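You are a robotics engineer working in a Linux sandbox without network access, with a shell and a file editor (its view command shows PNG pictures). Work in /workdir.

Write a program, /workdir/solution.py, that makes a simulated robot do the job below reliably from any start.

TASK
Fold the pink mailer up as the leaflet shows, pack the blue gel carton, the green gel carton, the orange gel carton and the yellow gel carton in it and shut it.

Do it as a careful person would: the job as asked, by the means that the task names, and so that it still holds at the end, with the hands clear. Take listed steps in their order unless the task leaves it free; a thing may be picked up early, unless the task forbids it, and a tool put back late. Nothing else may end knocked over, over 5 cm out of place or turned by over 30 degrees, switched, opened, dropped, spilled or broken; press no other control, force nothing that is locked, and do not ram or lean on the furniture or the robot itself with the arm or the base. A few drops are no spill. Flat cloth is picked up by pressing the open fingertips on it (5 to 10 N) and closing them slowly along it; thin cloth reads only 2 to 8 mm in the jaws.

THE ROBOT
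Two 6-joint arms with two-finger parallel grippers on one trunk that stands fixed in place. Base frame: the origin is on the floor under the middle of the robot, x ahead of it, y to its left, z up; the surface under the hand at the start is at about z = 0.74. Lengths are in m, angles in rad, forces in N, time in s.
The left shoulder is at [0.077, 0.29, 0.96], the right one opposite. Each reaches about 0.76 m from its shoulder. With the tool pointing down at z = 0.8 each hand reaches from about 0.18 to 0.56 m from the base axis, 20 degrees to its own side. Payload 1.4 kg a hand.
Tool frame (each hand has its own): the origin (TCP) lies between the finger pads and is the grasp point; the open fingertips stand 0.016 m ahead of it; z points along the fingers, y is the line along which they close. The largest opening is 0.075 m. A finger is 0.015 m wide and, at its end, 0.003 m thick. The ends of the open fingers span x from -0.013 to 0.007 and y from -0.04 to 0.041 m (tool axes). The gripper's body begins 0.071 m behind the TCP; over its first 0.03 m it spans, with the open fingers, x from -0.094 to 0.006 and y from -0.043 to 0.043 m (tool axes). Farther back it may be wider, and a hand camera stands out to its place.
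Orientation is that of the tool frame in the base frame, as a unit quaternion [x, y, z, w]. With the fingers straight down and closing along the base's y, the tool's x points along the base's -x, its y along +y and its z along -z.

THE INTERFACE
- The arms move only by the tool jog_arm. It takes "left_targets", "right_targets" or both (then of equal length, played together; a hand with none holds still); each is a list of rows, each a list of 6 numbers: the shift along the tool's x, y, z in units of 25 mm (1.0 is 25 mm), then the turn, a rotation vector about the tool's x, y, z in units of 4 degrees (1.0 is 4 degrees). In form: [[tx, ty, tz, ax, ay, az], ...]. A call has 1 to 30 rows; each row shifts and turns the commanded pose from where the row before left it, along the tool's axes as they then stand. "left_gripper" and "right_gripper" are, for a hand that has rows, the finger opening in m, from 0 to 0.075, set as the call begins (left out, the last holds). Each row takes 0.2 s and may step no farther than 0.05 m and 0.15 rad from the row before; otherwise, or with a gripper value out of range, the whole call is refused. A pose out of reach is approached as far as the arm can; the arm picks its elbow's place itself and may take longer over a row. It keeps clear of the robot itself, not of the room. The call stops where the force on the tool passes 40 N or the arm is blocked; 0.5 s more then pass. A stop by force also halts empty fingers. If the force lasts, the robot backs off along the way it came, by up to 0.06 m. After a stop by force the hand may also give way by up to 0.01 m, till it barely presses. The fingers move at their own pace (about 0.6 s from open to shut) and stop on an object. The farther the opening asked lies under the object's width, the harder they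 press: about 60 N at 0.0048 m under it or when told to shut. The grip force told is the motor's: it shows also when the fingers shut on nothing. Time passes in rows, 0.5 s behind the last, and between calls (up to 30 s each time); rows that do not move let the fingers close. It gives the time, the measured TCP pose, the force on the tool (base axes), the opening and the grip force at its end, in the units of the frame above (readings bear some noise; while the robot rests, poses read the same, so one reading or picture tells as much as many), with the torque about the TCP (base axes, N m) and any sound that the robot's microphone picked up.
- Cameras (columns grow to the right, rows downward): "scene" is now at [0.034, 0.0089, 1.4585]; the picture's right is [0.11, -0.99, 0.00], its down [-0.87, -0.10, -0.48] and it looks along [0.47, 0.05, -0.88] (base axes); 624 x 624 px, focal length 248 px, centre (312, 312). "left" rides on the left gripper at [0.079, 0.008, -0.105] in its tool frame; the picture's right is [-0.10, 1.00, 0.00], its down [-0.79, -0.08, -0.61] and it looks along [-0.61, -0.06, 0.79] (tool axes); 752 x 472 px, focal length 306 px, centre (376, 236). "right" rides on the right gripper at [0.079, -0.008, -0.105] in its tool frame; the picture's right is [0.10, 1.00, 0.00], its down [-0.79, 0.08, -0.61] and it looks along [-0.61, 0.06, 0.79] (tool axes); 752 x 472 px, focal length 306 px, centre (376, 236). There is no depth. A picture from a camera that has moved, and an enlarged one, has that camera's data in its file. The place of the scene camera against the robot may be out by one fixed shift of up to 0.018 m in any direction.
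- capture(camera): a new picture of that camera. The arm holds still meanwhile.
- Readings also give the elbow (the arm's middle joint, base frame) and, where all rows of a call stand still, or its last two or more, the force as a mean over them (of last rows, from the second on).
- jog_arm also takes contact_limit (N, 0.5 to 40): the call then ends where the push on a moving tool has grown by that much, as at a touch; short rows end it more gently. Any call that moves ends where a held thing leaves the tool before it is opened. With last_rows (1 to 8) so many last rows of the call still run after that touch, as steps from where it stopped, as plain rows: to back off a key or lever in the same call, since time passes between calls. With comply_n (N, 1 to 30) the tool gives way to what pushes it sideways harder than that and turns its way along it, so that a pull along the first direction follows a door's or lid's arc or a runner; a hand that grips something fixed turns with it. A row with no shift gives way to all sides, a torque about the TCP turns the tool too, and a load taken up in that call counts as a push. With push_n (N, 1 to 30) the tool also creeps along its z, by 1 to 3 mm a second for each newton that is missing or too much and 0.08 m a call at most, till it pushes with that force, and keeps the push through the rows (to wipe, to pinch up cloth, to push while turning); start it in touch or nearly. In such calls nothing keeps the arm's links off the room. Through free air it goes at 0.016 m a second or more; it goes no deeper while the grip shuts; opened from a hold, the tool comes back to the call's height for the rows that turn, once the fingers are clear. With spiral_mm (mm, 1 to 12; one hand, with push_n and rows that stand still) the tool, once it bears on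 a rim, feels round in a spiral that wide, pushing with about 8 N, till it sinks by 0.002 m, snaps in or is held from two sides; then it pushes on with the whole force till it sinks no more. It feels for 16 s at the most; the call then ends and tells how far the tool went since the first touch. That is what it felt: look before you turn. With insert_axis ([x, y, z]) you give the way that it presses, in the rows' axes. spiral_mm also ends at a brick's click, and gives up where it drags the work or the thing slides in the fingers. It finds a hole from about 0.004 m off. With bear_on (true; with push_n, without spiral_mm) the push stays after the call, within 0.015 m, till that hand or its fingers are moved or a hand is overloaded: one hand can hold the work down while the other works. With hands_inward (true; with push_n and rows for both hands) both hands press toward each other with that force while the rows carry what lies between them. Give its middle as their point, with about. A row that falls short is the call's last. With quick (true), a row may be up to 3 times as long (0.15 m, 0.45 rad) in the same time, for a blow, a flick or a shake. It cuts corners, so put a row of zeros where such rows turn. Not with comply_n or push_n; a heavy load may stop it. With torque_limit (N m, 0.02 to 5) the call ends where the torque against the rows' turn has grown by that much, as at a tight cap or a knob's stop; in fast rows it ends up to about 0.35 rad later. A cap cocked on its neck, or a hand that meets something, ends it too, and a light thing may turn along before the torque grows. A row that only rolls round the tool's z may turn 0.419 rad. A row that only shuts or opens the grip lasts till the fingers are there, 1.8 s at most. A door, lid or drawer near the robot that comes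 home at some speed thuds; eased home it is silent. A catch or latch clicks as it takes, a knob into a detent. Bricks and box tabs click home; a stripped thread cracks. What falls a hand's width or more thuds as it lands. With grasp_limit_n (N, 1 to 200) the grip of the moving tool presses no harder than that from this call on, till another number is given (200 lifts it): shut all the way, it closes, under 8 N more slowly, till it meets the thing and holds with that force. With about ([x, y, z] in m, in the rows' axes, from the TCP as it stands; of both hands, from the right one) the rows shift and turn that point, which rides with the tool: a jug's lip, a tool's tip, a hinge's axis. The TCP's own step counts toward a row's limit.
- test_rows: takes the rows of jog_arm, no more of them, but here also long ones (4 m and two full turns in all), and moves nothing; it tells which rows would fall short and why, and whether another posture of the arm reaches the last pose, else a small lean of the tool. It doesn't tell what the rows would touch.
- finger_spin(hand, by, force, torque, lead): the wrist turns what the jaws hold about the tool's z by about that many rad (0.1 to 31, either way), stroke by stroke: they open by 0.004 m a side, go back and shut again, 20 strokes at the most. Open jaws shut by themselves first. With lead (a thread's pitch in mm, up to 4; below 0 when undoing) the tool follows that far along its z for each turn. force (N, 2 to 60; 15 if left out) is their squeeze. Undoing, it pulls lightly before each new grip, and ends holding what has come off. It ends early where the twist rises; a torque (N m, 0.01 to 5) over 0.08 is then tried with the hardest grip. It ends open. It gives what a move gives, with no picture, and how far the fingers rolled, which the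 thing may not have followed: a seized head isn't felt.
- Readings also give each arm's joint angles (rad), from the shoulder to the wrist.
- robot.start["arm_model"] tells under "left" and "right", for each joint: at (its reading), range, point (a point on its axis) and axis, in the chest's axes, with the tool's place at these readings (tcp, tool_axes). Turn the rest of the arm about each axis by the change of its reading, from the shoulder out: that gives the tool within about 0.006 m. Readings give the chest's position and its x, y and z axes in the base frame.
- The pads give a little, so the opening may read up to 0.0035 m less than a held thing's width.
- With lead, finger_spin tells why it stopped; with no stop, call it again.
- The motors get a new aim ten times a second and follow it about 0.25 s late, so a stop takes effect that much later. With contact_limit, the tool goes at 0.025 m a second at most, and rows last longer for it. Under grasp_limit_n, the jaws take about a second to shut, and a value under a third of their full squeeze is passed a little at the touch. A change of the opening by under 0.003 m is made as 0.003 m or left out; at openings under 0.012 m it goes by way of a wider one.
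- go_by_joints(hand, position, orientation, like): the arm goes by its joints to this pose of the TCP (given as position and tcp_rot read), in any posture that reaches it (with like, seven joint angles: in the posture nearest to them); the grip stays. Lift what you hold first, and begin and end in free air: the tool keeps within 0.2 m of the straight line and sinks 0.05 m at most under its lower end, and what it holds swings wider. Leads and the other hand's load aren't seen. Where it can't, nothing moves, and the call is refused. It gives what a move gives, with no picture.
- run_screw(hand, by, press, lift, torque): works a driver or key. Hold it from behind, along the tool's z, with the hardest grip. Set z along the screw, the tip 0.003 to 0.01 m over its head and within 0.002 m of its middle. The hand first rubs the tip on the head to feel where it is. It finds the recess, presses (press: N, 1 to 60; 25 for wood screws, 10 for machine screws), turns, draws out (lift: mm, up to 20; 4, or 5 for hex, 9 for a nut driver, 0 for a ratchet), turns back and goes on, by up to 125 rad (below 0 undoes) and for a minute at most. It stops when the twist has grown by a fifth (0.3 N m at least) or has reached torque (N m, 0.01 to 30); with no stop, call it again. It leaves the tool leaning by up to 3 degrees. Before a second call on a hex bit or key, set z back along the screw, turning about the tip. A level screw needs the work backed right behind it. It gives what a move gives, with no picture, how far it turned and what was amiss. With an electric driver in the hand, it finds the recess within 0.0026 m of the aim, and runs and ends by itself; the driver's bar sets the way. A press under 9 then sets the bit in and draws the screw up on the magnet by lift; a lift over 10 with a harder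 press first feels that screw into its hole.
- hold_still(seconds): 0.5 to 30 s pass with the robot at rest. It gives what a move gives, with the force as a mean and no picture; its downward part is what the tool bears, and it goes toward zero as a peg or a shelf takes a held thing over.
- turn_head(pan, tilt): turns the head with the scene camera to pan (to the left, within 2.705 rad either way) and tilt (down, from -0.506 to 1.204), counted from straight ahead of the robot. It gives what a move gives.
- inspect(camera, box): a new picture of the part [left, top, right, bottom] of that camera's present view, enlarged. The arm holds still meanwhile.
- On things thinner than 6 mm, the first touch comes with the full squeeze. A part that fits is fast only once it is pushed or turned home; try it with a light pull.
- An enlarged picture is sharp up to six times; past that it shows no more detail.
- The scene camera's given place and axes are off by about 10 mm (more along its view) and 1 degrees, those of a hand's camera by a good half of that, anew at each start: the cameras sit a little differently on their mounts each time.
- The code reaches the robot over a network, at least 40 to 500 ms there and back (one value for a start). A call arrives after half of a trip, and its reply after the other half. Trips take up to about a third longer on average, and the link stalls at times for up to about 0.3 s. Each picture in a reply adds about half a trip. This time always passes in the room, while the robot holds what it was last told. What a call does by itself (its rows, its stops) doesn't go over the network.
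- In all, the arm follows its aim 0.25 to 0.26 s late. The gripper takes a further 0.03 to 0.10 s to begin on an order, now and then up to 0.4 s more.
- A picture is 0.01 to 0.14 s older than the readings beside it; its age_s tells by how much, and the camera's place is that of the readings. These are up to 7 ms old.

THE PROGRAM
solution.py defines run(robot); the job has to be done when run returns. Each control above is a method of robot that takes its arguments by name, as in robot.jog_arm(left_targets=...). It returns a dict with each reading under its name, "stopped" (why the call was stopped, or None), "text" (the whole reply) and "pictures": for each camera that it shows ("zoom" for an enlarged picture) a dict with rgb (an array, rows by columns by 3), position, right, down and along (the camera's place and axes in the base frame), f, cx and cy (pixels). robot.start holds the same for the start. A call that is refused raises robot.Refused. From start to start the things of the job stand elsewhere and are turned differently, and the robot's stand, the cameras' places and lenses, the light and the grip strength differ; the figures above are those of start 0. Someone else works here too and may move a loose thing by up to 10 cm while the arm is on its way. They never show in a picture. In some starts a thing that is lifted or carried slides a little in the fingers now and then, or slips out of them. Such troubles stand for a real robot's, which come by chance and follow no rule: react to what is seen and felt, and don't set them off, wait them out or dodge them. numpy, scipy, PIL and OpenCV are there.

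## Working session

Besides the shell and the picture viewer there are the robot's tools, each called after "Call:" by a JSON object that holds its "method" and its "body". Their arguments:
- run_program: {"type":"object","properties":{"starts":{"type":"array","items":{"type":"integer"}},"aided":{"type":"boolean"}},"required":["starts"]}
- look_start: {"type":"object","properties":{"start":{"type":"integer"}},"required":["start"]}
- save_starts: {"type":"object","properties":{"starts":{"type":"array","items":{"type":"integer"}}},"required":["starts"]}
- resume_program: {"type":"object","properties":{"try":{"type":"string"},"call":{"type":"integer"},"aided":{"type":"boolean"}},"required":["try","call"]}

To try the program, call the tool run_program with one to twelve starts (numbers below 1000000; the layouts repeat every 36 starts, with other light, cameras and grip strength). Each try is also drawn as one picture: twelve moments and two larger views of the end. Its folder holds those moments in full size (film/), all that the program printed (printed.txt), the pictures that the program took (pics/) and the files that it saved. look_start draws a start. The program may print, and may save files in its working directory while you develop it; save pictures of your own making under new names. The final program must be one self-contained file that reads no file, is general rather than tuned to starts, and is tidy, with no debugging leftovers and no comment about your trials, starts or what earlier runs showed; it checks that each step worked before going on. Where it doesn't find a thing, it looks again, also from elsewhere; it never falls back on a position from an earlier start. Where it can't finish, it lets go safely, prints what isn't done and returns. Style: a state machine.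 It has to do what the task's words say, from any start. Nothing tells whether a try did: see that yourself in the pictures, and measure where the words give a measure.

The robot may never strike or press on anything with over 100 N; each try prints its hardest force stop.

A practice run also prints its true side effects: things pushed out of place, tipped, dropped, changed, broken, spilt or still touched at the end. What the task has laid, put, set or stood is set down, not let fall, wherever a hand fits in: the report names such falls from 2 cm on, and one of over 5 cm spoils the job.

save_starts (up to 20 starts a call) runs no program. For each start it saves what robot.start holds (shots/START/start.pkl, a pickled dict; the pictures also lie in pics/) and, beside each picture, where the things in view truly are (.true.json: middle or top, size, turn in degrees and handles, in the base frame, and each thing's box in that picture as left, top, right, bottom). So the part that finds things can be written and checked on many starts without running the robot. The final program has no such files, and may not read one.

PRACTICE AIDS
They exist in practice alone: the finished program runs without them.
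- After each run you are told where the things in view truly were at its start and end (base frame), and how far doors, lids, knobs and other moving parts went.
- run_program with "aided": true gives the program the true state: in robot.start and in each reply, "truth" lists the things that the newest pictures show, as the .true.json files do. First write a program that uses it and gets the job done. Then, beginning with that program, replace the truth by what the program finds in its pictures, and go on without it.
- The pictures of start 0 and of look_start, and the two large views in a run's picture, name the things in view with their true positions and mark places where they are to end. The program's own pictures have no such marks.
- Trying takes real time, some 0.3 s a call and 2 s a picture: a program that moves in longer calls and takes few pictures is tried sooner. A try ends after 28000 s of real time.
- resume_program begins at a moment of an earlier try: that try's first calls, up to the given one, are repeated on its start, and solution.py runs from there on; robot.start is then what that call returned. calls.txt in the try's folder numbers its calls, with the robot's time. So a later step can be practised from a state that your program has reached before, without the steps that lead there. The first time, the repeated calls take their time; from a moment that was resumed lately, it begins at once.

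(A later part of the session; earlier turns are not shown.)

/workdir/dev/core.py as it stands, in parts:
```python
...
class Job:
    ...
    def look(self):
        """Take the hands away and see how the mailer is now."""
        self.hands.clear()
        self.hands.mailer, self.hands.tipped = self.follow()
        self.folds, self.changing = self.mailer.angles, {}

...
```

```bash
cd /workdir && python3 - <<'E'
import cv2,numpy as np,glob,re
ims=[]
for s in (36,40,45,48):
    f=sorted(glob.glob(f'/workdir/runs/080_start{s}/look*_1.png'),key=lambda p:int(re.findall(r'look(\d+)',p)[0]))
    ims.append(np.vstack([cv2.resize(cv2.imread(x),(400,400)) for x in (f[-3],f[-1])]))
cv2.imwrite('/tmp/a.png',np.hstack(ims))
E
awk '/== close/{p=1} p' runs/080_start48/notes.txt | cut -c1-150; ls runs/080_start48/; ls runs/080_start48/film
```

```text
== close (middle) R 0.0 t2558
   tip [  0.   93.  209.5] z [-8.3 -1.3 -5.4] x [ 5.6 -1.9 -8.1]
   check 336 5
 at 2    r c1218 gap 50.6 lag -0 3 -0 rot 0 0 0 F -1 0 -1 | lid=-12 Rw=90 Lt=80 | mv -0 1 1 
 at 3    r c1220 gap 50.6 lag 1 -1 3 rot -0 0 -0 F -1 -0 -4 | lid=-7 tuck=85 | mv -0 1 1 
 at 4    r c1222 gap 43.7 lag -0 -4 -0 rot -1 0 0 F 0 -0 -4 | tuck=112 | mv -0 1 1 
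 at 5    r c1225 gap 42.4 lag 0 3 -1 rot 0 -0 -0 F -0 -0 -2 | F=90 lid=12 tuck=120 | mv -0 1 1 
 at 6    r c1227 gap 42.6 lag -1 7 7 rot 2 1 -0 F -0 -1 -3 | lid=26 | mv -0 1 1 
 at 7    r c1229 gap 42.7 lag -2 -2 -2 rot -1 0 0 F -0 2 -6 | lid=52 | mv -0 1 1 
 at 8    r c1230 gap 42.6 lag -1 -4 -6 rot -1 -0 1 F 1 1 -3 | lid=67 tuck=115 | mv 1 2 1 
 at 9    r c1231 gap 42.6 lag 1 10 1 rot 2 -0 -1 F 0 2 -5 | lid=73 tuck=111 | mv 2 16 1 
 at 10   r c1234 gap 61.0 lag 1 -10 -2 rot -2 -1 0 F -0 -1 -3 | lid=82 tuck=97 Lw=90 | mv 3 10 0 
 at 11   r c1235 gap 61.0 lag 2 -6 -4 rot -1 -1 0 F -0 0 -3 | lid=90 tuck=90 | mv 3 10 0 
 at 12   r c1236 gap 60.8 lag 3 -4 3 rot 1 -1 0 F -1 2 -9 | lid=92 tuck=88 | mv 3 10 0 
 held    r c1237 gap 61.0 lag 3 -3 3 rot 1 -1 0 F -1 2 -9 |  | mv 3 11 0 
 at 13   r c1238 gap 61.0 lag -4 4 5 rot 2 1 -0 F -1 -0 1 |  | mv 3 11 0 
## c1243 close (middle) R 0.0 -> lid=84 tuck=90 | (391,55,-2) moved 10 d0.02
## c1246 (look) ->  | (391,55,-2) moved 0 d0.03
!! Done: the mailer is folded, packed and shut.
calls.txt
film
film.png
look1005_0.png
look1005_1.png
look1051_0.png
look1051_1.png
look1081_0.png
look1081_1.png
look1110_0.png
look1110_1.png
look1140_0.png
look1140_1.png
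look1172_0.png
look1172_1.png
look1205_0.png
look1205_1.png
look1243_0.png
look1243_1.png
look1246_0.png
look1246_1.png
look165_0.png
look165_1.png
look184_0.png
look184_1.png
look203_0.png
look203_1.png
look226_0.png
look226_1.png
look245_0.png
look245_1.png
look276_0.png
look276_1.png
look295_0.png
look295_1.png
look319_0.png
look319_1.png
look340_0.png
look340_1.png
look363_0.png
look363_1.png
look386_0.png
look386_1.png
look429_0.png
look429_1.png
look474_0.png
look474_1.png
look520_0.png
look520_1.png
look567_0.png
look567_1.png
look616_0.png
look616_1.png
look635_0.png
look635_1.png
look697_0.png
look697_1.png
look748_0.png
look748_1.png
look77_0.png
look77_1.png
look799_0.png
look799_1.png
look849_0.png
look849_1.png
look867_0.png
look867_1.png
look929_0.png
look929_1.png
look961_0.png
look961_1.png
map1.pkl
map1.png
map2.pkl
map2.png
map3.pkl
map3.png
meta.pkl
notes.txt
pics
printed.txt
solution.py
00_0s.png
01_123s.png
02_446s.png
03_729s.png
04_977s.png
05_1514s.png
06_1714s.png
07_2059s.png
08_2305s.png
09_2414s.png
10_2629s.png
11_2642s.png
```

View /tmp/a.png

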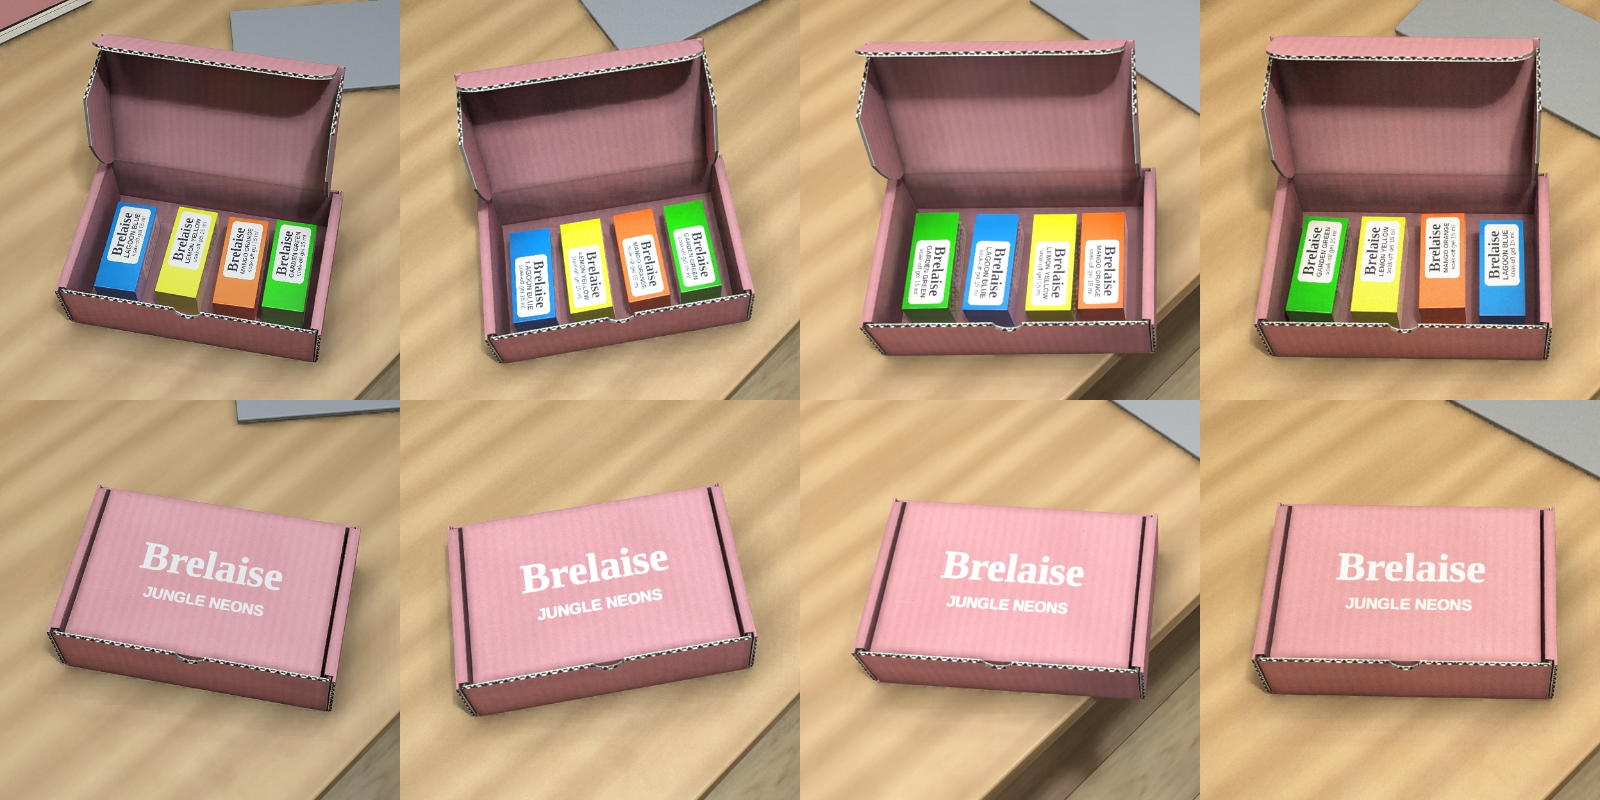

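```bash
cd /workdir && for s in 40 38; do echo "--- $s"; awk '/== roll side/{p=1} /== (drag|fold tuck)/{if(p)exit} p' runs/080_start$s/notes.txt | grep -v '^   check' | cut -c1-165 | awk 'NR<=42 || /##|SOUND|==/' ; done
```

```text
--- 40
== roll side (left) LR 0.1 t1503
   tip [-166.4  -30.    62.9] z [ 7.8  2.8 -5.7] x [ 2.2 -9.6 -1.6]
   tip [ 45.  -30.    3.6] z [-3.7  1.7 -9.1] x [ 7.3 -5.5 -4. ]
 touch   r c747 gap 0.0 lag -3 2 2 rot 1 0 0 F -0 0 -2 | B=88 lid=-1 RBE=90 Rt=80 | mv 1 -2 0 
 hold    r c748 gap 0.0 lag 0 -0 -2 rot 1 -1 0 F -0 0 -19 |  | mv 1 -2 0 
 at 2    l c755 gap 43.5 lag -1 -1 -1 rot 0 0 -0 F 2 1 -1 | Lo=43 Lt=45 Li=16 | mv 1 -2 0 
 at 3    l c757 gap 43.5 lag 0 -1 -1 rot -0 -0 -0 F 2 0 -1 | Lo=63 Li=20 | mv 1 -2 0 
 at 4    l c758 gap 43.5 lag 2 -1 1 rot 0 -0 -0 F 1 0 -1 | Lo=74 Lt=48 | mv 1 -2 0 
 at 5    l c759 gap 47.6 lag 1 -0 1 rot -0 -1 0 F 3 0 -3 | Lo=81 Lt=46 Li=21 | mv 1 -2 0 
 at 6    l c760 gap 50.8 lag 1 -1 0 rot 0 -0 -0 F 3 0 -2 | Lo=90 | mv 1 -2 0 
 at 7    l c761 gap 50.5 lag -1 -2 -3 rot -1 1 0 F 1 -0 -2 | Lt=61 Li=26 | mv 1 -2 0 
 at 8    l c762 gap 50.8 lag -3 -2 -4 rot -0 1 0 F -1 -1 -0 | Lt=75 Li=31 | mv 1 -2 0 
 at 9    l c763 gap 44.7 lag 1 -3 -2 rot -1 -0 -0 F -0 -0 -3 | Lt=84 Li=33 | mv 1 -2 0 
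 at 10   l c764 gap 39.7 lag 1 -1 4 rot 0 -0 -0 F 0 0 -2 | Lt=96 Li=35 | mv 1 -2 0 
 at 11   l c765 gap 36.8 lag 1 1 2 rot 0 -1 0 F 0 0 -1 | Lt=99 Li=45 | mv 1 -2 0 
 at 12   l c766 gap 29.9 lag 0 3 2 rot 0 -0 -0 F 1 1 -6 | Li=57 | mv 1 -2 0 
   STOP stopped in row 1 (right hand): the force on the tool passed its limit at 40 N (the readings are from after the stop); the commanded pose is now the measured 
!! Trouble in fold_sides: the arm was stopped: stopped in row 1 (right hand): the force on the tool passed its limit at 40 N (the readings are from after the stop); 
   SOUND click, click
## c781 roll side (left) LR 0.1 -> F=89 B=90 Lo=89 Lt=81 Li=99 | (399,59,-1) moved 4 d0.05
== seat side (left) LR 0.1 t1589
   tip [-105.   -20.    13.6] z [ 0.   4.1 -9.1] x [ 0.  -9.1 -4.1]
   tip [ 45.  -30.    3.6] z [-3.7  1.7 -9.1] x [ 7.3 -5.5 -4. ]
 touch   r c792 gap 0.0 lag 0 -0 2 rot -0 -0 0 F -1 1 -3 | RBE=90 Rt=80 | mv -0 -2 -0 
 hold    r c793 gap 0.0 lag 3 -2 -1 rot -0 -1 0 F -1 0 -20 |  | mv -0 -2 -0 
 at 2    l c802 gap 12.2 lag 1 0 1 rot 0 0 -0 F 1 2 -6 |  | mv -0 -2 -0 
 squeezedl c811 gap 8.4 lag -1 -0 -1 rot -0 0 -0 F 1 1 -4 | Lo=90 | mv -0 -2 -0  u102.02 h0.02 u100.71 h0.24
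 squeezedl c814 gap 8.7 lag -1 0 -0 rot -0 0 -0 F 0 -1 3 |  | mv -0 -2 -0  u102.02 h-0.04 u100.71 h0.24
 seat 0.8 7l c816 gap 9.3 lag 0 -2 0 rot -1 -0 -0 F 2 2 -13 |  | mv -0 -2 -0  u101.90 h-0.02 u100.71 h0.24
 seat 1.1 8l c817 gap 9.3 lag -0 -2 2 rot -1 -0 -0 F 2 3 -16 |  | mv -0 -2 -0  u101.90 h-0.02 u100.71 h0.24
 seat 1.3 9l c818 gap 9.3 lag -1 -2 3 rot -1 -0 -0 F 3 3 -19 |  | mv -0 -2 -0  u102.01 h-0.04 u100.71 h0.24
 seat 1.6 12l c819 gap 9.3 lag 0 -2 1 rot -1 -0 -0 F 3 2 -19 |  | mv -0 -2 -0  u102.01 h-0.02 u100.71 h0.24
 seat 1.8 12l c820 gap 9.3 lag 0 -2 -1 rot -1 -0 -0 F 3 2 -19 |  | mv -0 -2 -0  u102.01 h-0.02 u100.71 h0.24
 seat 2.0 12l c821 gap 9.3 lag 1 -2 -0 rot -1 -1 -0 F 3 2 -19 |  | mv -0 -2 -0  u102.01 h-0.01 u100.71 h0.24
 seat 2.2 12l c822 gap 9.3 lag 1 -2 0 rot -1 -1 -0 F 4 2 -18 |  | mv -0 -2 -0  u102.01 h-0.01 u100.71 h0.24
 seat 2.2 12l c823 gap 9.3 lag 1 -2 1 rot -1 -1 -0 F 4 2 -18 |  | mv -0 -2 -0  u102.01 h-0.01 u100.71 h0.24
 seat 2.2 12l c824 gap 9.3 lag 0 -1 0 rot -0 -1 -0 F 4 2 -18 |  | mv -0 -2 -0  u102.01 h-0.01 u100.71 h0.24
 seat 2.2 12l c825 gap 9.3 lag 1 -2 -0 rot -1 -1 -0 F 4 2 -18 |  | mv -0 -2 -0  u102.01 h-0.01 u100.71 h0.24
 seat 2.2 12l c826 gap 9.3 lag 1 -2 1 rot -1 -1 -0 F 4 2 -19 |  | mv -0 -2 -0  u102.01 h-0.01 u100.71 h0.24
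 seat 2.2 12l c827 gap 9.3 lag 1 -2 -1 rot -0 -1 -0 F 3 1 -17 |  | mv -0 -2 -0  u102.01 h-0.01 u100.71 h0.24
 squeezedl c833 gap 8.7 lag -1 1 -0 rot 0 0 -0 F 0 0 -1 | Lt=82 | mv -0 -2 -0  u102.01 h-0.10 u100.71 h0.24
 seat 0.8 10l c835 gap 9.3 lag -1 -1 0 rot -0 0 -0 F 2 1 -14 |  | mv -0 -2 -0  u101.90 h-0.09 u100.71 h0.24
## c916 seat side (left) LR 0.1 -> F=87 B=90 Lo=90 Lt=81 Li=99 | (399,60,-1) moved 1 d0.06
--- 38
== roll side (left) LR 0.1 t1705
   tip [-165.9  -20.    64.6] z [ 7.4  4.1 -5.4] x [ 3.3 -9.1 -2.4]
   tip [ 45.  -30.    3.6] z [-4.  -0.6 -9.1] x [ 9.2 -0.1 -4. ]
 touch   r c899 gap 0.0 lag 0 1 2 rot 0 -0 0 F -1 1 -4 | RFE=90 Rw=1 | mv 1 2 -2 
 hold    r c900 gap 0.0 lag 3 0 -0 rot 0 -1 0 F -1 0 -21 |  | mv 1 2 -2 
 at 2    l c907 gap 44.6 lag 1 0 -1 rot 0 0 0 F 0 -0 -0 | Lo=44 Lt=51 Li=11 | mv 1 2 -2 
 at 3    l c909 gap 44.6 lag 0 -1 0 rot -0 0 -0 F 1 1 -1 | Lo=63 Li=14 | mv 1 2 -2 
 at 4    l c910 gap 44.6 lag 2 -1 1 rot 0 -0 -0 F 2 1 -2 | Lo=74 Lt=55 Li=15 | mv 1 2 -2 
 at 5    l c911 gap 47.5 lag 2 -0 0 rot 0 -0 0 F 1 -0 -1 | Lo=83 Lt=52 | mv 1 2 -2 
 at 6    l c912 gap 50.5 lag 0 0 -0 rot 0 -0 -0 F 2 -0 -1 | Lo=90 | mv 1 2 -2 
 at 7    l c913 gap 50.5 lag -1 -0 -2 rot -0 0 0 F 1 -1 -2 | Lt=67 Li=19 | mv 1 2 -2 
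 at 8    l c914 gap 47.8 lag -2 -5 -5 rot -1 1 0 F -1 -1 -0 | Lo=89 Lt=85 Li=26 | mv 1 2 -2 
 at 9    l c915 gap 44.8 lag 0 -4 -1 rot -1 -0 0 F -1 -1 0 | Lo=90 Lt=92 | mv 1 2 -2 
 at 10   l c916 gap 40.0 lag 0 -1 2 rot -0 -0 -0 F 0 0 -2 | Lt=99 Li=34 | mv 1 2 -2 
 at 11   l c917 gap 37.3 lag 1 1 4 rot 0 -0 -0 F 0 1 -3 | Li=44 | mv 1 2 -2 
 at 12   l c918 gap 30.2 lag -0 6 2 rot 1 -0 0 F 1 2 -5 | Li=56 | mv 1 2 -2 
 at 13   l c921 gap 13.8 lag 2 6 6 rot 1 -1 0 F -0 3 -11 | Lt=70 Li=103 | mv 1 2 -2 
   STOP stopped in row 2 (right hand): the force on the tool passed its limit at 40 N (the readings are from after the stop); the commanded pose is now the measured 
!! Trouble in fold_sides: the arm was stopped: stopped in row 2 (right hand): the force on the tool passed its limit at 40 N (the readings are from after the stop); 
## c942 roll side (left) LR 0.1 -> F=88 B=89 Lo=90 Lt=81 Li=99 | (397,56,-12) moved 3 d0.03
== seat side (left) LR 0.1 t1799
   tip [-105.   -20.    13.6] z [ 0.   4.1 -9.1] x [ 0.  -9.1 -4.1]
   tip [ 45.  -30.    3.6] z [-4.  -0.6 -9.1] x [ 9.2 -0.1 -4. ]
 touch   r c951 gap 0.0 lag -0 1 2 rot 0 0 0 F -1 1 -3 | RFE=90 Li=109 | mv 1 2 -2 
 hold    r c952 gap 0.0 lag 3 1 -0 rot 0 -1 0 F -1 1 -20 |  | mv 1 2 -2 
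 at 2    l c961 gap 12.4 lag 1 -1 -0 rot -0 -0 0 F 0 1 -3 | Lt=69 | mv 1 2 -2 
 squeezedl c967 gap 8.4 lag 0 -0 -0 rot -0 -0 0 F 0 -1 4 | Lt=73 Li=108 | mv 1 2 -2  u102.03 h1.03 u100.70 h0.18
 squeezedl c974 gap 8.6 lag 0 -1 -0 rot -0 -0 0 F -0 -2 5 | Lt=77 Li=103 | mv 1 2 -2  u102.01 h0.52 u100.70 h0.18
 seat 0.8 7l c976 gap 9.2 lag 1 -1 -1 rot -0 -0 0 F 1 1 -10 |  | mv 1 2 -2  u101.90 h0.52 u100.70 h0.18
 seat 1.1 7l c977 gap 9.2 lag 1 -3 -0 rot -0 -0 0 F 1 2 -12 |  | mv 1 2 -2  u101.89 h0.50 u100.70 h0.18
 seat 1.3 7l c978 gap 9.2 lag 2 -2 2 rot -0 -0 0 F 2 2 -13 | Lt=78 Li=102 | mv 1 2 -2  u101.97 h0.35 u100.70 h0.18
   SOUND click, click
 seat 1.6 8l c979 gap 9.2 lag 2 -2 2 rot -0 -1 1 F 2 2 -14 | Lt=80 Li=100 | mv 1 2 -2  u101.94 h0.18 u100.81 h0.17
## c989 seat side (left) LR 0.1 -> F=89 B=90 Lo=90 Lt=81 Li=99 | (397,56,-12) moved 1 d0.03
```

```bash
cd /workdir && cat src/40_motion.py | sed -n 1,192p
```

```text
# ---------------------------------------------------------------- moving the arms

FLEX_PER_NM = np.array([0, 0, 0, 0.6, 0.6, 0.6]) * DEG
MOST_BIAS = np.array([0.06, 0.06, 0.06, 0.12, 0.12, 0.08])
STICTION = np.array([0.26, 0.70, 0.44, 0.41, 0.44, 0.40]) * DEG


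class Arm:
    """One arm. Postures are true joint angles: the readings corrected by what its camera has shown."""

    def __init__(self, name, side):
        self.name, self.side = name, side
        self.offsets = np.zeros(6)
        self.reading = self.mount = self.command = self.aim = self.load = None
        self.gap = self.opening = 75.0
        self.lean, self.bias = np.zeros(6), np.zeros(6)

    def read(self, reply):
        angles = reply[self.name + '_joint angles']
        self.reading = np.array([-self.side * angles[0], angles[1], angles[3], angles[4],
                                 self.side * (angles[5] - np.pi / 2), -self.side * angles[6]])
        self.gap = 1000 * reply[self.name + '_finger_gap']

    def true(self, reading):
        return reading + self.offsets - FLEX_PER_NM * gravity_load(reading)

    def as_read(self, q):
        return q - self.offsets + FLEX_PER_NM * gravity_load(q)

    @property
    def q(self):
        return self.true(self.reading)

    @property
    def pose(self):
        return tool_pose(self.q, self.side)

    @property
    def lag(self):
        """From where the fingertips are to where they are meant to be."""
        tcp, axes = tool_pose(self.aim, self.side)
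        return tcp + axes @ TIP - self.point()

    def point(self, spot=TIP):
        tcp, axes = self.pose
        return tcp + axes @ spot

    def posture(self, point, axes, spot=TIP):
        """The posture that brings a spot of the tool to a point."""
        return joints_for(point - apply(axes, spot), axes, self.side)

    def balls(self):
        return arm_balls(self.q, self.side, self.gap)

    def camera(self, q):
        """The place and axes of the hand's camera in some postures."""
        tcp, axes = tool_pose(q, self.side)
        return tcp + axes @ self.mount[0], axes @ self.mount[1]

    def commands(self, path, force=None, spot=TIP):
        """Commands that take the soft, sticking joints along a path while a spot of the tool pushes with a force."""
        leans = []
        for step in np.diff(np.vstack([self.aim, path]), axis=0):
            self.lean = np.clip(self.lean + step / (0.08 * DEG), -1, 1)
            leans.append(self.lean)
        self.aim = path[-1]
        commands = self.as_read(path) + STICTION * np.array(leans) + self.bias
        if force is not None:
            rates = spot_rates(path, self.side, np.reshape(spot, (-1, 1, 3)))
            commands = commands + apply(rates, np.asarray(force, float)) / STIFFNESS
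        return commands

    def correct(self):
        """Push harder toward where the arm is meant to be, up to a limit."""
        error = self.aim - self.q
        self.bias = np.clip(self.bias + error - np.clip(error, -0.1 * DEG, 0.1 * DEG), -MOST_BIAS, MOST_BIAS)

    def rows_to(self, commands):
        """Rows of jog_arm that lead from the present command through the given ones."""
        places, axes = tool_pose(np.vstack([self.command, commands]), self.side)
        back = np.swapaxes(axes[:-1], 1, 2)
        return np.c_[apply(back, np.diff(places, axis=0)) / 25, turn_vector(back @ axes[1:]) / (4 * DEG)].tolist()


class Body:
    """Both arms and the link to the robot."""

    def __init__(self, robot):
        self.robot = robot
        self.arms = self.left, self.right = Arm('left', 1), Arm('right', -1)
        self.heard = ''
        self.log = []  #DBG
        self.take(robot.start)
        for arm in self.arms:
            arm.command, arm.aim = arm.reading, arm.q

    def other(self, arm):
        return self.arms[arm is self.left]

    def take(self, reply):
        self.reply = reply
        self.heard += reply.get('heard') or ''
        for arm in self.arms:
            arm.read(reply)
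            self.log.append((arm.name, arm.command, arm.reading, reply['t'], reply.get('stopped')))  #DBG

    def anchor(self, arm, reading):
        """Give the arm an absolute command, so that the rows start from a known pose."""
        tcp, axes = tool_pose(reading, arm.side)
        self.take(self.robot.go_by_joints(hand=arm.name, position=(tcp / 1000).tolist(),
                                          orientation=Rotation.from_matrix(axes).as_quat().tolist()))
        arm.command, arm.aim, arm.lean = reading, arm.true(reading), np.zeros(6)

    def move(self, arm, path, force=None, spot=TIP, **options):
        self.send({arm: arm.commands(np.atleast_2d(path), force, spot)}, **options)

    def wait(self, seconds):
        self.take(self.robot.hold_still(seconds=seconds))

    def settle(self, arm, tolerance=0.7):
        """Nudge a free arm until its readings are where it is meant to be."""
        for _ in range(4):
            error = arm.aim - arm.q
            if np.linalg.norm(error * JOINT_REACH) < 1.5 * tolerance:
                break
            wrong = abs(error * JOINT_REACH) > tolerance / 2
            lean = np.where(wrong, np.sign(error), arm.lean)
            step = wrong * error + 0.85 * STICTION * (lean - arm.lean)
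            arm.lean = lean
            self.send({arm: np.array([arm.command + step] * 2)})

    def send(self, commands, **options):
        """Play joint commands (one a row) for one or both arms."""
        count = max(map(len, commands.values()))
        commands = {arm: rows[np.minimum(np.arange(count), len(rows) - 1)] for arm, rows in commands.items()}
        sizes = np.max([np.linalg.norm(np.reshape(arm.rows_to(rows), (-1, 2, 3)), axis=2).max(1)
                        for arm, rows in commands.items()], axis=0)
        clock = np.r_[0, np.cumsum(np.floor(sizes / 1.8) + 1)]
        ticks = np.arange(1, clock[-1] + 1)
        commands = {arm: np.stack([np.interp(ticks, clock, column) for column in np.vstack([arm.command, rows]).T], 1)
                    for arm, rows in commands.items()}
        for first in range(0, len(ticks), 30):
            call, parts = dict(options), {arm: rows[first:first + 30] for arm, rows in commands.items()}
            for arm, part in parts.items():
                call[arm.name + '_targets'], call[arm.name + '_gripper'] = arm.rows_to(part), arm.opening / 1000
                arm.command = part[-1]
            self.take(self.robot.jog_arm(**call))
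            stopped = self.reply['stopped']
            if stopped and 'left the tool' in stopped and all(arm.load is None for arm in commands):
                row = first + int(re.search(r'row (\d+)', stopped)[1]) - 1
                rest = {arm: commands[arm][row:] if arm in commands else arm.command[None] for arm in self.arms}
                for arm in self.arms:
                    arm.command = arm.reading
                return self.send(rest, **options)
            if stopped or 'short by' in self.reply['text']:
                for arm in self.arms if stopped else commands:
                    arm.command, arm.aim = arm.reading, arm.q
                raise Trouble(f"the arm was stopped: {stopped or self.reply['text']}")


def timed(path, scene, side, gap):
    """Postures along a path, one for each row; the rows are the shorter, the nearer the arm is to something."""
    fine = np.vstack([path[0]] + [joint_line(a, b, 5.0) for a, b in zip(path, path[1:])])
    step = np.clip(0.5 * minimum_filter1d(scene.room(fine[1:], side, gap, 80.0), 15), 9.0, 40.0)
    places, axes = tool_pose(fine, side)
    turns = np.linalg.norm(turn_vector(np.swapaxes(axes[:-1], 1, 2) @ axes[1:]), axis=1)
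    cost = np.maximum(np.linalg.norm(np.diff(places, axis=0), axis=1) / step, turns / np.minimum(0.11, step / 150))
    clock = np.r_[0, np.cumsum(cost + 1e-9)]
    ticks = np.linspace(0, clock[-1], int(clock[-1]) + 2)[1:]
    return np.stack([np.interp(ticks, clock, column) for column in fine.T], 1)


def straight(corners, side, step, turn_step=3 * DEG):
    """Postures, one for each row, that take the fingertips along straight lines through some postures.

    Also gives for each how many corners lie behind it.
    """
    tcp, axes = tool_pose(np.asarray(corners), side)
    tips, turns = tcp + axes @ TIP, turn_vector(np.swapaxes(axes[:-1], 1, 2) @ axes[1:])
    rows = np.maximum(np.linalg.norm(np.diff(tips, axis=0), axis=1) / step, np.linalg.norm(turns, axis=1) / turn_step)
    clock = np.r_[0, np.cumsum(rows + 1e-6)]
    progress = np.interp(np.linspace(0, clock[-1], int(clock[-1]) + 2)[1:], clock, np.arange(len(tips)))
    k = np.minimum(progress.astype(int), len(turns) - 1)
    share = (progress - k)[:, None]
    axes = axes[k] @ turn(turns[k] * share)
    path = joints_for(tips[k] + share * (tips[k + 1] - tips[k]) - axes @ TIP, axes, side)
    return np.where(np.isnan(path), np.asarray(corners)[k + 1], path), progress


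def between(values, progress):
    values = np.asarray(values, float)
    return np.stack([np.interp(progress, np.arange(len(values)), column) for column in values.T], -1)
```

```bash
cd /workdir && cat src/38_steps.py && sed -n '/^def hold_track/,/^def pry_/p' src/37_moves.py | head -60; sed -n '/^def seat_stations/,/^def pinch_drag/p' src/37_moves.py; cat src/35_tracks.py | sed -n '/^class Track/,$p'
```

```text
# ---------------------------------------------------------------- the folding steps and their order


def with_holder(track, us, vs, may_tip=False):
    count = len(track.stations)
    shapes = [track.stations[k].mailer for k in (0, count // 3, count // 2, count - 5, count - 1)]
    return track, hold_track(shapes, [(u, v) for u in us for v in vs], may_tip)


class Step(namedtuple('Step', 'kind side name', defaults=(0, None))):
    """One act of folding, on some side of the mailer or on a named panel."""

    def __str__(self):
        return f"{self.kind} ({self.name or SIDES.get(self.side, 'middle')})"

    def choices(self, angles):
        """The ways to do it: each a track for the working arm and, where the mailer has to be held, one for the other."""
        kind, side, name = self
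        away = [-side * u for u in (70, 45, 20)], [-30, 0, 30]
        if kind == 'pry front':
            return [(pry_track(angles, 'front', 63.0, [-90.0, -60, -30, 30, 60, 90], top * DEG, 17.0, toll), None)
                    for top, toll in ((45, 0.0), (37, 2.0))]
        if kind == 'fold front':
            return [(front_track(angles, lead * DEG, OVERFOLD), None) for lead in (0, 15, 30, 45)]
        if kind == 'pry ear':
            return [(pry_track({**angles, 'back': 0.0}, name, 62.2, [85.0, 92, 100], 48 * DEG, 11.0), None)]
        if kind == 'raise back':
            return [with_holder(back_track(angles, side, 0.0, last * DEG, toll), away[0], [-20, 10, 25], True)
                    for last, toll in ((76, 0.0), (62, 2.5))]
        if kind == 'press base':
            return [(hold_track([at_origin(angles)], [(u, v) for u in (-60, 0, 60) for v in (10, 25)], True), None)]
        if kind == 'fold back':
            return [(back_track(angles, side, lead * DEG, OVERFOLD - DEG), None) for lead in (0, 20)]
        if kind == 'pry side':
            return [(pry_track(angles, name, 60.8, [-12.0, 0, 12], 40 * DEG, 14.0), None),
                    (pry_track(angles, name, 63.6, [-35.0, 35], 40 * DEG, 14.0), None)]
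        if kind == 'fold ear':
            return [with_holder(ear_track(angles, name, 150 * DEG), [-70, -35, 0, 35, 70], [-30, 0, 30])]
        if kind == 'lift side':
            return [with_holder(lift_track(angles, side, steepness), *away) for steepness in (1, 0.85)]
        if kind == 'curl side':
            return [(curl_track(angles, side, 83 * DEG), None)]
        if kind == 'roll first side':
            upright, cinch = {**angles, 'front': 91 * DEG, 'back': 91 * DEG}, cinch_track(angles, -side)
            return [(roll_track(upright, side, steepness), cinch) for steepness in (1, 0.85)]
        if kind == 'roll side':
            return [with_holder(roll_track(angles, side, steepness), *away) for steepness in (1, 0.85)]
        if kind == 'seat side':
            return [with_holder(seat_track(angles, side), *away)]
        if kind == 'fold tuck':
            return [with_holder(tuck_track(angles, 122 * DEG, lean * DEG), [-70, -35, 0, 35, 70], [-35, -10]) for lean in (32, 42)]
        if kind == 'fold wing':
            return [with_holder(wing_track(angles, side, 148 * DEG), [-35 * side, 0, 35 * side, 70 * side], [-30, 0, 30])]
        return [(closing_track(angles) if kind == 'close' else shut_track(angles), None)]

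    def outcome(self):
        """The angles that it is meant to leave."""
        kind, side, name = self
        outer, top, inner = flap_names(side or 1)
        seated = {outer: 90, top: 82, inner: 98, 'front': 89, 'back': 89}
        degrees = {'pry front': {'front': 23}, 'fold front': {'front': 82}, 'pry ear': {name: 24},
                   'raise back': {name: 22, 'back': 37}, 'press base': {}, 'fold back': {name: 4, 'back': 80}, 'pry side': {name: 19},
                   'fold ear': {name: 89}, 'lift side': {outer: 51, inner: 19}, 'curl side': {outer: 45, top: 47, inner: 15},
                   'roll first side': seated, 'roll side': seated, 'seat side': seated,
                   'fold tuck': {'tuck': 66, 'lid': -16},
                   'fold wing': {name: 89}, 'close': {'lid': 90, 'tuck': 90}, 'shut': {'lid': 90, 'tuck': 90}}[kind]
        return {panel: angle * DEG for panel, angle in degrees.items()}


def wall_steps(degrees, tries, tipped):
    if tipped and degrees['back'] > TIPPING / DEG:
        return [Step('press base')]
    if degrees['front'] < 72 - 5 * tries[Step('fold front')]:
        return [Step('pry front' if degrees['front'] < 13 else 'fold front')]
    ears = [(side, ear_names(side)[1]) for side in SIDES]
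    if degrees['back'] < 72 - 5 * sum(tries[Step('fold back', *ear)] for ear in ears):
        if degrees['back'] > TIPPING / DEG:
            return [Step('fold back', *ear) for ear in ears]
        return [Step('raise back', *ear) for ear in ears if degrees[ear[1]] > 13] or [Step('pry ear', *ear) for ear in ears]
    return []


def side_steps(degrees, tries, seated):
    flat = [side for side in SIDES if degrees[flap_names(side)[0]] < 25 and side not in seated]
    pries = [Step('pry side', side, flap_names(side)[2]) for side in flat if sum(map(degrees.get, flap_names(side))) < 12]
    ears = [[step for step in (Step('fold ear', side, ear_names(side)[wall]) for side in flat)
             if degrees[step.name] < 84 - 4 * tries[step]] for wall in (1, 0)]
    begun = []
    for side in set(SIDES) - set(flat) - seated:
        outer, top, _ = map(degrees.get, flap_names(side))
        if outer < 80:
            begun.append(Step('curl side' if top < 30 else 'roll side' if seated else 'roll first side', side))
        elif not tries[Step('seat side', side)]:
            begun.append(Step('seat side', side))
    return begun or pries or ears[0] + ears[1] or [Step('lift side', side) for side in flat[:1]]


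def lid_steps(degrees, tries):
    repeats = tries[Step('fold tuck')]
    if degrees['tuck'] < 50 - 8 * repeats or degrees['lid'] > 5 * repeats - 12:
        return [Step('fold tuck')]
    wings = [Step('fold wing', side, f'{name} wing') for side, name in SIDES.items()]
    return [step for step in wings if degrees[step.name] < 84 - 4 * tries[step]]
def hold_track(shapes, spots, may_tip=False):
    """The shut fingers press on the base while the mailer takes some shapes."""
    axes = np.tile(DOWNWARD, (len(spots), 1, 1))
    tips = np.repeat([(u, v, TABLE + BOARD) for u, v in spots], len(DOWNWARD), 0) + UP * tip_reach(axes, UP)
    pressing = Station(shapes[0], tips, axes, force=-UP * HOLD_PRESS)
    pressing.allow_for(shapes[1:])
    above = Station(shapes[0].tipped() if may_tip else shapes[0], tips + UP * (25 + 30 * may_tip), axes, touch=False)
    return Track([above, Station(shapes[0], tips + UP * 2, axes), pressing, Station(shapes[-1], tips + UP * 25, axes, touch=False)])


def ear_names(side):
    return [f'{SIDES[side]} {wall} ear' for wall in ('front', 'back')]


def cinch_track(angles, side):
    """The slanted backs of the open fingers press on two ears and close, which stands the front and back walls up."""
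    mailer, ears, spots = at_origin(angles), ear_names(side), []
    for ear, end in zip(ears, (-1, 1)):
        edge = np.c_[np.array(EAR_SHAPE[3:5]) * (side, end), (0, 0)]
        spots.append(edge[0] + np.interp(44.0, end * mailer.point(ear, edge)[:, 1], (0, 1)) * (edge[1] - edge[0]))
    upright = {'front': 94 * DEG, 'back': 94 * DEG, **dict.fromkeys(ears, 92 * DEG)}
    sign, lean, swing = combinations([1, -1], np.array([32, 36, 40]) * DEG, np.array([-8, 0, 8]) * DEG)
    stations = []
    for share in np.linspace(0, 1, 6):
        shape = mailer.folded({name: angles[name] + share * (angle - angles[name]) for name, angle in upright.items()})
        near, far = (shape.point(ear, spot) for ear, spot in zip(ears, spots))
        closing = unit((far - near) * (0, 1, 1))
        axes = about(2, swing) @ jaw_axes(closing, unit(closing * closing[2] - UP), sign, sign * lean)
        tips, gap = (near + far) / 2 + axes @ (TIP - FINGER_BACK), min(np.linalg.norm(far - near) - 14, 75.0)
        if not stations:
            stations = [Station(shape, tips + UP * 40, axes, gap, touch=False, cost=10 * (lean - 38 * DEG) ** 2 + 10 * swing ** 2),
                        Station(shape, tips + UP * 10, axes, gap, held=ears)]
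        stations.append(Station(shape, tips, axes, gap, held=ears, force=-UP * CINCH_PRESS, spot=FINGER_BACK))
    return Track(stations + [Station(shape, tips + UP * 45, axes, gap, touch=False)])


def free_track(stations, **facts):
    return Track(stations, GRID_NEIGHBOURS, GRID_STEP_COST, **facts)


def push_station(mailer, name, spot, moments=None, away=0.0, back=0.0, deepest=14.0):
    """The shut fingers touch the outside of a panel and bend some creases, or stand away from it or drawn back."""
    tips, depth = on_outside(mailer, name, spot, GRID)
    force = np.zeros(3)
    if moments:
        rates = [np.cross(mailer.way(crease, PANELS[crease].axis), mailer.point(name, spot) - mailer.point(crease, PANELS[crease].hinge))
                 for crease in moments]
        force = np.linalg.lstsq(rates, list(moments.values()), rcond=None)[0]
        force = force if len(moments) > 1 else mailer.way(name, UP) * (force @ force) / (force @ mailer.way(name, UP) + 1e-9)
    return Station(mailer, tips - away * mailer.way(name, UP) - back * GRID[:, :, 2], GRID, touch=not back, force=force,
                   held=[] if away else [name], cost=0.3 * shortfall(-depth, -0.4 * deepest, -deepest))


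def stroke_stations(shapes, name, spots, moments, deepest=14.0):
    """The shut fingers come to a panel, push it through some shapes and go away."""
    return ([push_station(shapes[0], name, spots[0], away=16.0, back=25.0), push_station(shapes[0], name, spots[0], away=8.0)]
            + [push_station(*each[:1], name, *each[1:], deepest=deepest) for each in zip(shapes, spots, moments)]
            + [push_station(shapes[-1], name, spots[-1], away=10.0, back=25.0)])


def seat_stations(mailer, side):
    """The jaws go round a double wall, stroke it downward and go away."""
    names, (upright, along, cost) = flap_names(side), flap_ways(side)
    shape, held = flap_shape(mailer, side, (90, 70, 110)), names + ear_names(side)
    foot = np.c_[np.full(len(along), side * EAR_AT), along, np.full(len(along), TABLE + BOARD)] + UP * tip_reach(upright, UP)
    spot = TIP + SEAT_LEVER * PANELS[names[2]].outward @ upright
    return [Station(shape, foot + UP * 10, upright, 3 * BOARD, held=held),
            Station(shape, foot + UP * 25, upright, 16.0, held=held),
            Station(shape, foot + UP * 6, upright, 3 * BOARD, held=held, force=-UP * SEAT_PRESS, spot=spot),
            Station(shape, foot + UP * 25, upright, 24.0, held=held),
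            Station(shape, foot + UP * 85, upright, 24.0, touch=False, cost=cost)]


def seat_track(angles, side):
    stations = seat_stations(at_origin(angles), side)
    return Track(stations[:-3:-1] + stations)


def roll_track(angles, side, steepness):
    """One finger stands the outer wall up; the other rolls the curled flap over the ears and down inside."""
    names = outer, top, inner = flap_names(side)
    mailer, panel, (upright, along, _) = at_origin(angles), PANELS[inner], flap_ways(side)
    held, rest, stations = names + ear_names(side), np.array([angles[name] / DEG for name in names]), []
    for *folds, out, push, tilt in [(*rest, 34, 0.0, 54)] + ROLL:
        ahead = np.clip((rest[2] - 10 - (folds[2] if stations else 15)) / 20, 0, 1)
        folds, out = np.maximum(folds, rest), out + ahead * (14 - out)
        shape = flap_shape(mailer, side, folds)
        tilted = turn(-tilt * DEG * np.interp(sum(folds), [130, 190], [steepness, 1]) * panel.axis)
        axes, across, normal = tilted @ upright, tilted @ panel.outward, shape.way(outer, UP)
        tips, gap, prop = under(shape, inner, out, along, axes), 44.0, 0.0
        if not stations:
            away, start = -shape.way(inner, UP), tips + across * gap / 2
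            stations = [Station(shape, start + 15 * away - 30 * axes[:, :, 2], axes, gap, touch=False),
                        Station(shape, start + 8 * away, axes, gap)]
        if folds[0] > 65 or ahead > 0.5:
            gap = (BOARD / 2 + (tips.mean(0) - shape.point(outer, PANELS[outer].hinge)) @ normal) / -(across @ normal)
            prop = (3.9 * (folds[0] - 46) - push * (out + WALL * np.cos(sum(folds[1:]) * DEG))) / 58 * (push > 0)
        stations.append(Station(shape, tips + across * gap / 2, axes, gap, held=held, force=push * shape.way(inner, UP) + prop * normal))
    return Track(stations + seat_stations(mailer, side))


def pinch_drag(angles):
class Track:
    def __init__(self, stations, neighbours=None, step_cost=None, **facts):
        count = len(stations[0].tcp)
        self.stations, self.facts = stations, facts
        self.neighbours = np.arange(count)[:, None] if neighbours is None else neighbours
        self.step_cost = np.zeros(self.neighbours.shape) if step_cost is None else step_cost
        self.cost = self.pruned(np.array([station.cost for station in stations]))

    def pruned(self, cost):
        """The costs, with the ways ruled out that no chain through all stations uses."""
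        for order in (range(len(cost)), range(len(cost) - 1, -1, -1)):
            for before, now in zip(order, order[1:]):
                cost[now][np.isinf(cost[before][self.neighbours]).all(1)] = np.inf
        return cost

    def shun(self, plans):
        """Make those ways dearer that are like the ways of some plans."""
        for plan in plans:
            for k, station in enumerate(self.stations):
                index = k * len(plan.ways) // len(self.stations)
                old, way = plan.track.stations[index], plan.ways[index]
                shifts, turns = station.tcp - old.tcp[way], (station.axes - old.axes[way]).reshape(-1, 9)
                self.cost[k] += 0.2 * np.exp(-((shifts / 40) ** 2).sum(1) - ((turns / 0.5) ** 2).sum(1))

    def solve(self, given, side, table, other=None):
        """The cheapest plan for one arm with the mailer where it lies (or, from a list, at each station), or None."""
        cost, postures = self.cost.copy(), np.zeros(self.cost.shape + (6,))
        mailers = given if isinstance(given, list) else [given] * len(cost)
        for k, (station, mailer) in enumerate(zip(self.stations, mailers)):
            ways = np.flatnonzero(np.isfinite(cost[k] + (cost[k - 1][self.neighbours].min(1) if k else 0)))
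            postures[k, ways] = joints_for(station.tcp[ways] @ mailer.axes.T + mailer.place * (1, 1, 0),
                                           mailer.axes @ station.axes[ways], side)
            cost[k] += shortfall(joint_room(postures[k]), WANTED_JOINT_ROOM, LEAST_JOINT_ROOM)
            if np.isinf(cost[k]).all():
                return None
        for k, station in enumerate(self.stations) if mailers is not given else ():
            corners = corners_of(given.folded(station.mailer.angles)) @ np.eye(3, 4)
            cost[k] += shortfall(SHELF.room(corners).min(), WANTED_ROOM, LEAST_ROOM)
        cost = self.pruned(cost)
        checked = np.zeros(cost.shape, bool)
        for breadth in (0.3, 1.0, 3.0, np.inf):
            through, ways = self.cheapest(cost)
            if ways is None or checked[np.arange(len(ways)), ways].all():
                break
            for k, station in enumerate(self.stations):
                new = np.flatnonzero(~checked[k] & (through[k] < through[k].min() + breadth))
                if len(new):
                    cost[k, new] += self.arm_cost(station, new, Scene(mailers[k], table, other), side, postures[k, new])
                    checked[k, new] = True
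        through, ways = self.cheapest(cost)
        if ways is None:
            return None
        return Plan(self, side, ways, postures[np.arange(len(ways)), ways], through[0].min() / len(ways))

    @staticmethod
    def arm_cost(station, ways, scene, side, q):
        """What it costs that the arm comes near things, and that a push comes near its limits or the table's edge."""
        shape = scene.mailer.folded(station.mailer.angles)
        room = np.minimum(scene.outer_room(q, side, station.gap, WANTED_ROOM),
                          card_room(shape, link_balls(arm_chain(q, side)[0]), WANTED_ROOM).min(1))
        cost = shortfall(room, WANTED_ROOM, LEAST_ROOM)
        if station.force is not None:
            command = q + spot_rates(q, side, station.spot[ways, None]) @ (shape.axes @ station.force) / STIFFNESS
            cost += shortfall(joint_room(command), 0.1, 0.04) + shortfall(-abs(command - q).max(1), -0.07, -MOST_STRAIN)
            cost += shortfall(trunk_room(placed(hand_balls(station.gap), *tool_pose(command, side))), WANTED_ROOM, LEAST_ROOM)
            if station.force[2] < -4:
                tcp, axes = tool_pose(q, side)
                tips = tcp + apply(axes, TIP + np.outer([-0.5, 0.5], (0, station.gap, 0))[:, None])
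                spots = np.where(tips[..., 2:] < TABLE + 10, tips, tcp + apply(axes, station.spot[ways]))
                cost += shortfall(scene.table.support(spots).min(0), 25.0, 6.0)
        return cost

    def cheapest(self, cost):
        """The cost of the best chain through each way of each station, and the best chain."""
        ahead, behind = cost.copy(), cost.copy()
        for k in range(1, len(cost)):
            behind[k] += (behind[k - 1][self.neighbours] + self.step_cost).min(1)
            ahead[-1 - k] += (ahead[-k][self.neighbours] + self.step_cost).min(1)
        if np.isinf(ahead[0]).all():
            return None, None
        ways = [ahead[0].argmin()]
        for k in range(1, len(cost)):
            near = self.neighbours[ways[-1]]
            ways.append(near[(ahead[k][near] + self.step_cost[ways[-1]]).argmin()])
        return ahead + behind - np.where(np.isinf(cost), 0, cost), np.array(ways)


def solve_pair(work, hold, mailer, side, table):
    """Plans for a working arm and for the other arm, which holds the mailer down; None if they don't fit together."""
    first, holder = work.solve(mailer, side, table), hold.solve(mailer, -side, table)
    if not (first and holder):
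        return None
    pairs = [(first, hold.solve(mailer, -side, table, first.balls()))]
    if not pairs[0][1] or pairs[0][1].cost > holder.cost + 0.3:
        pairs.append((work.solve(mailer, side, table, holder.balls()), holder))
    return min((pair for pair in pairs if all(pair)), key=lambda pair: pair[0].cost + pair[1].cost, default=None)
```

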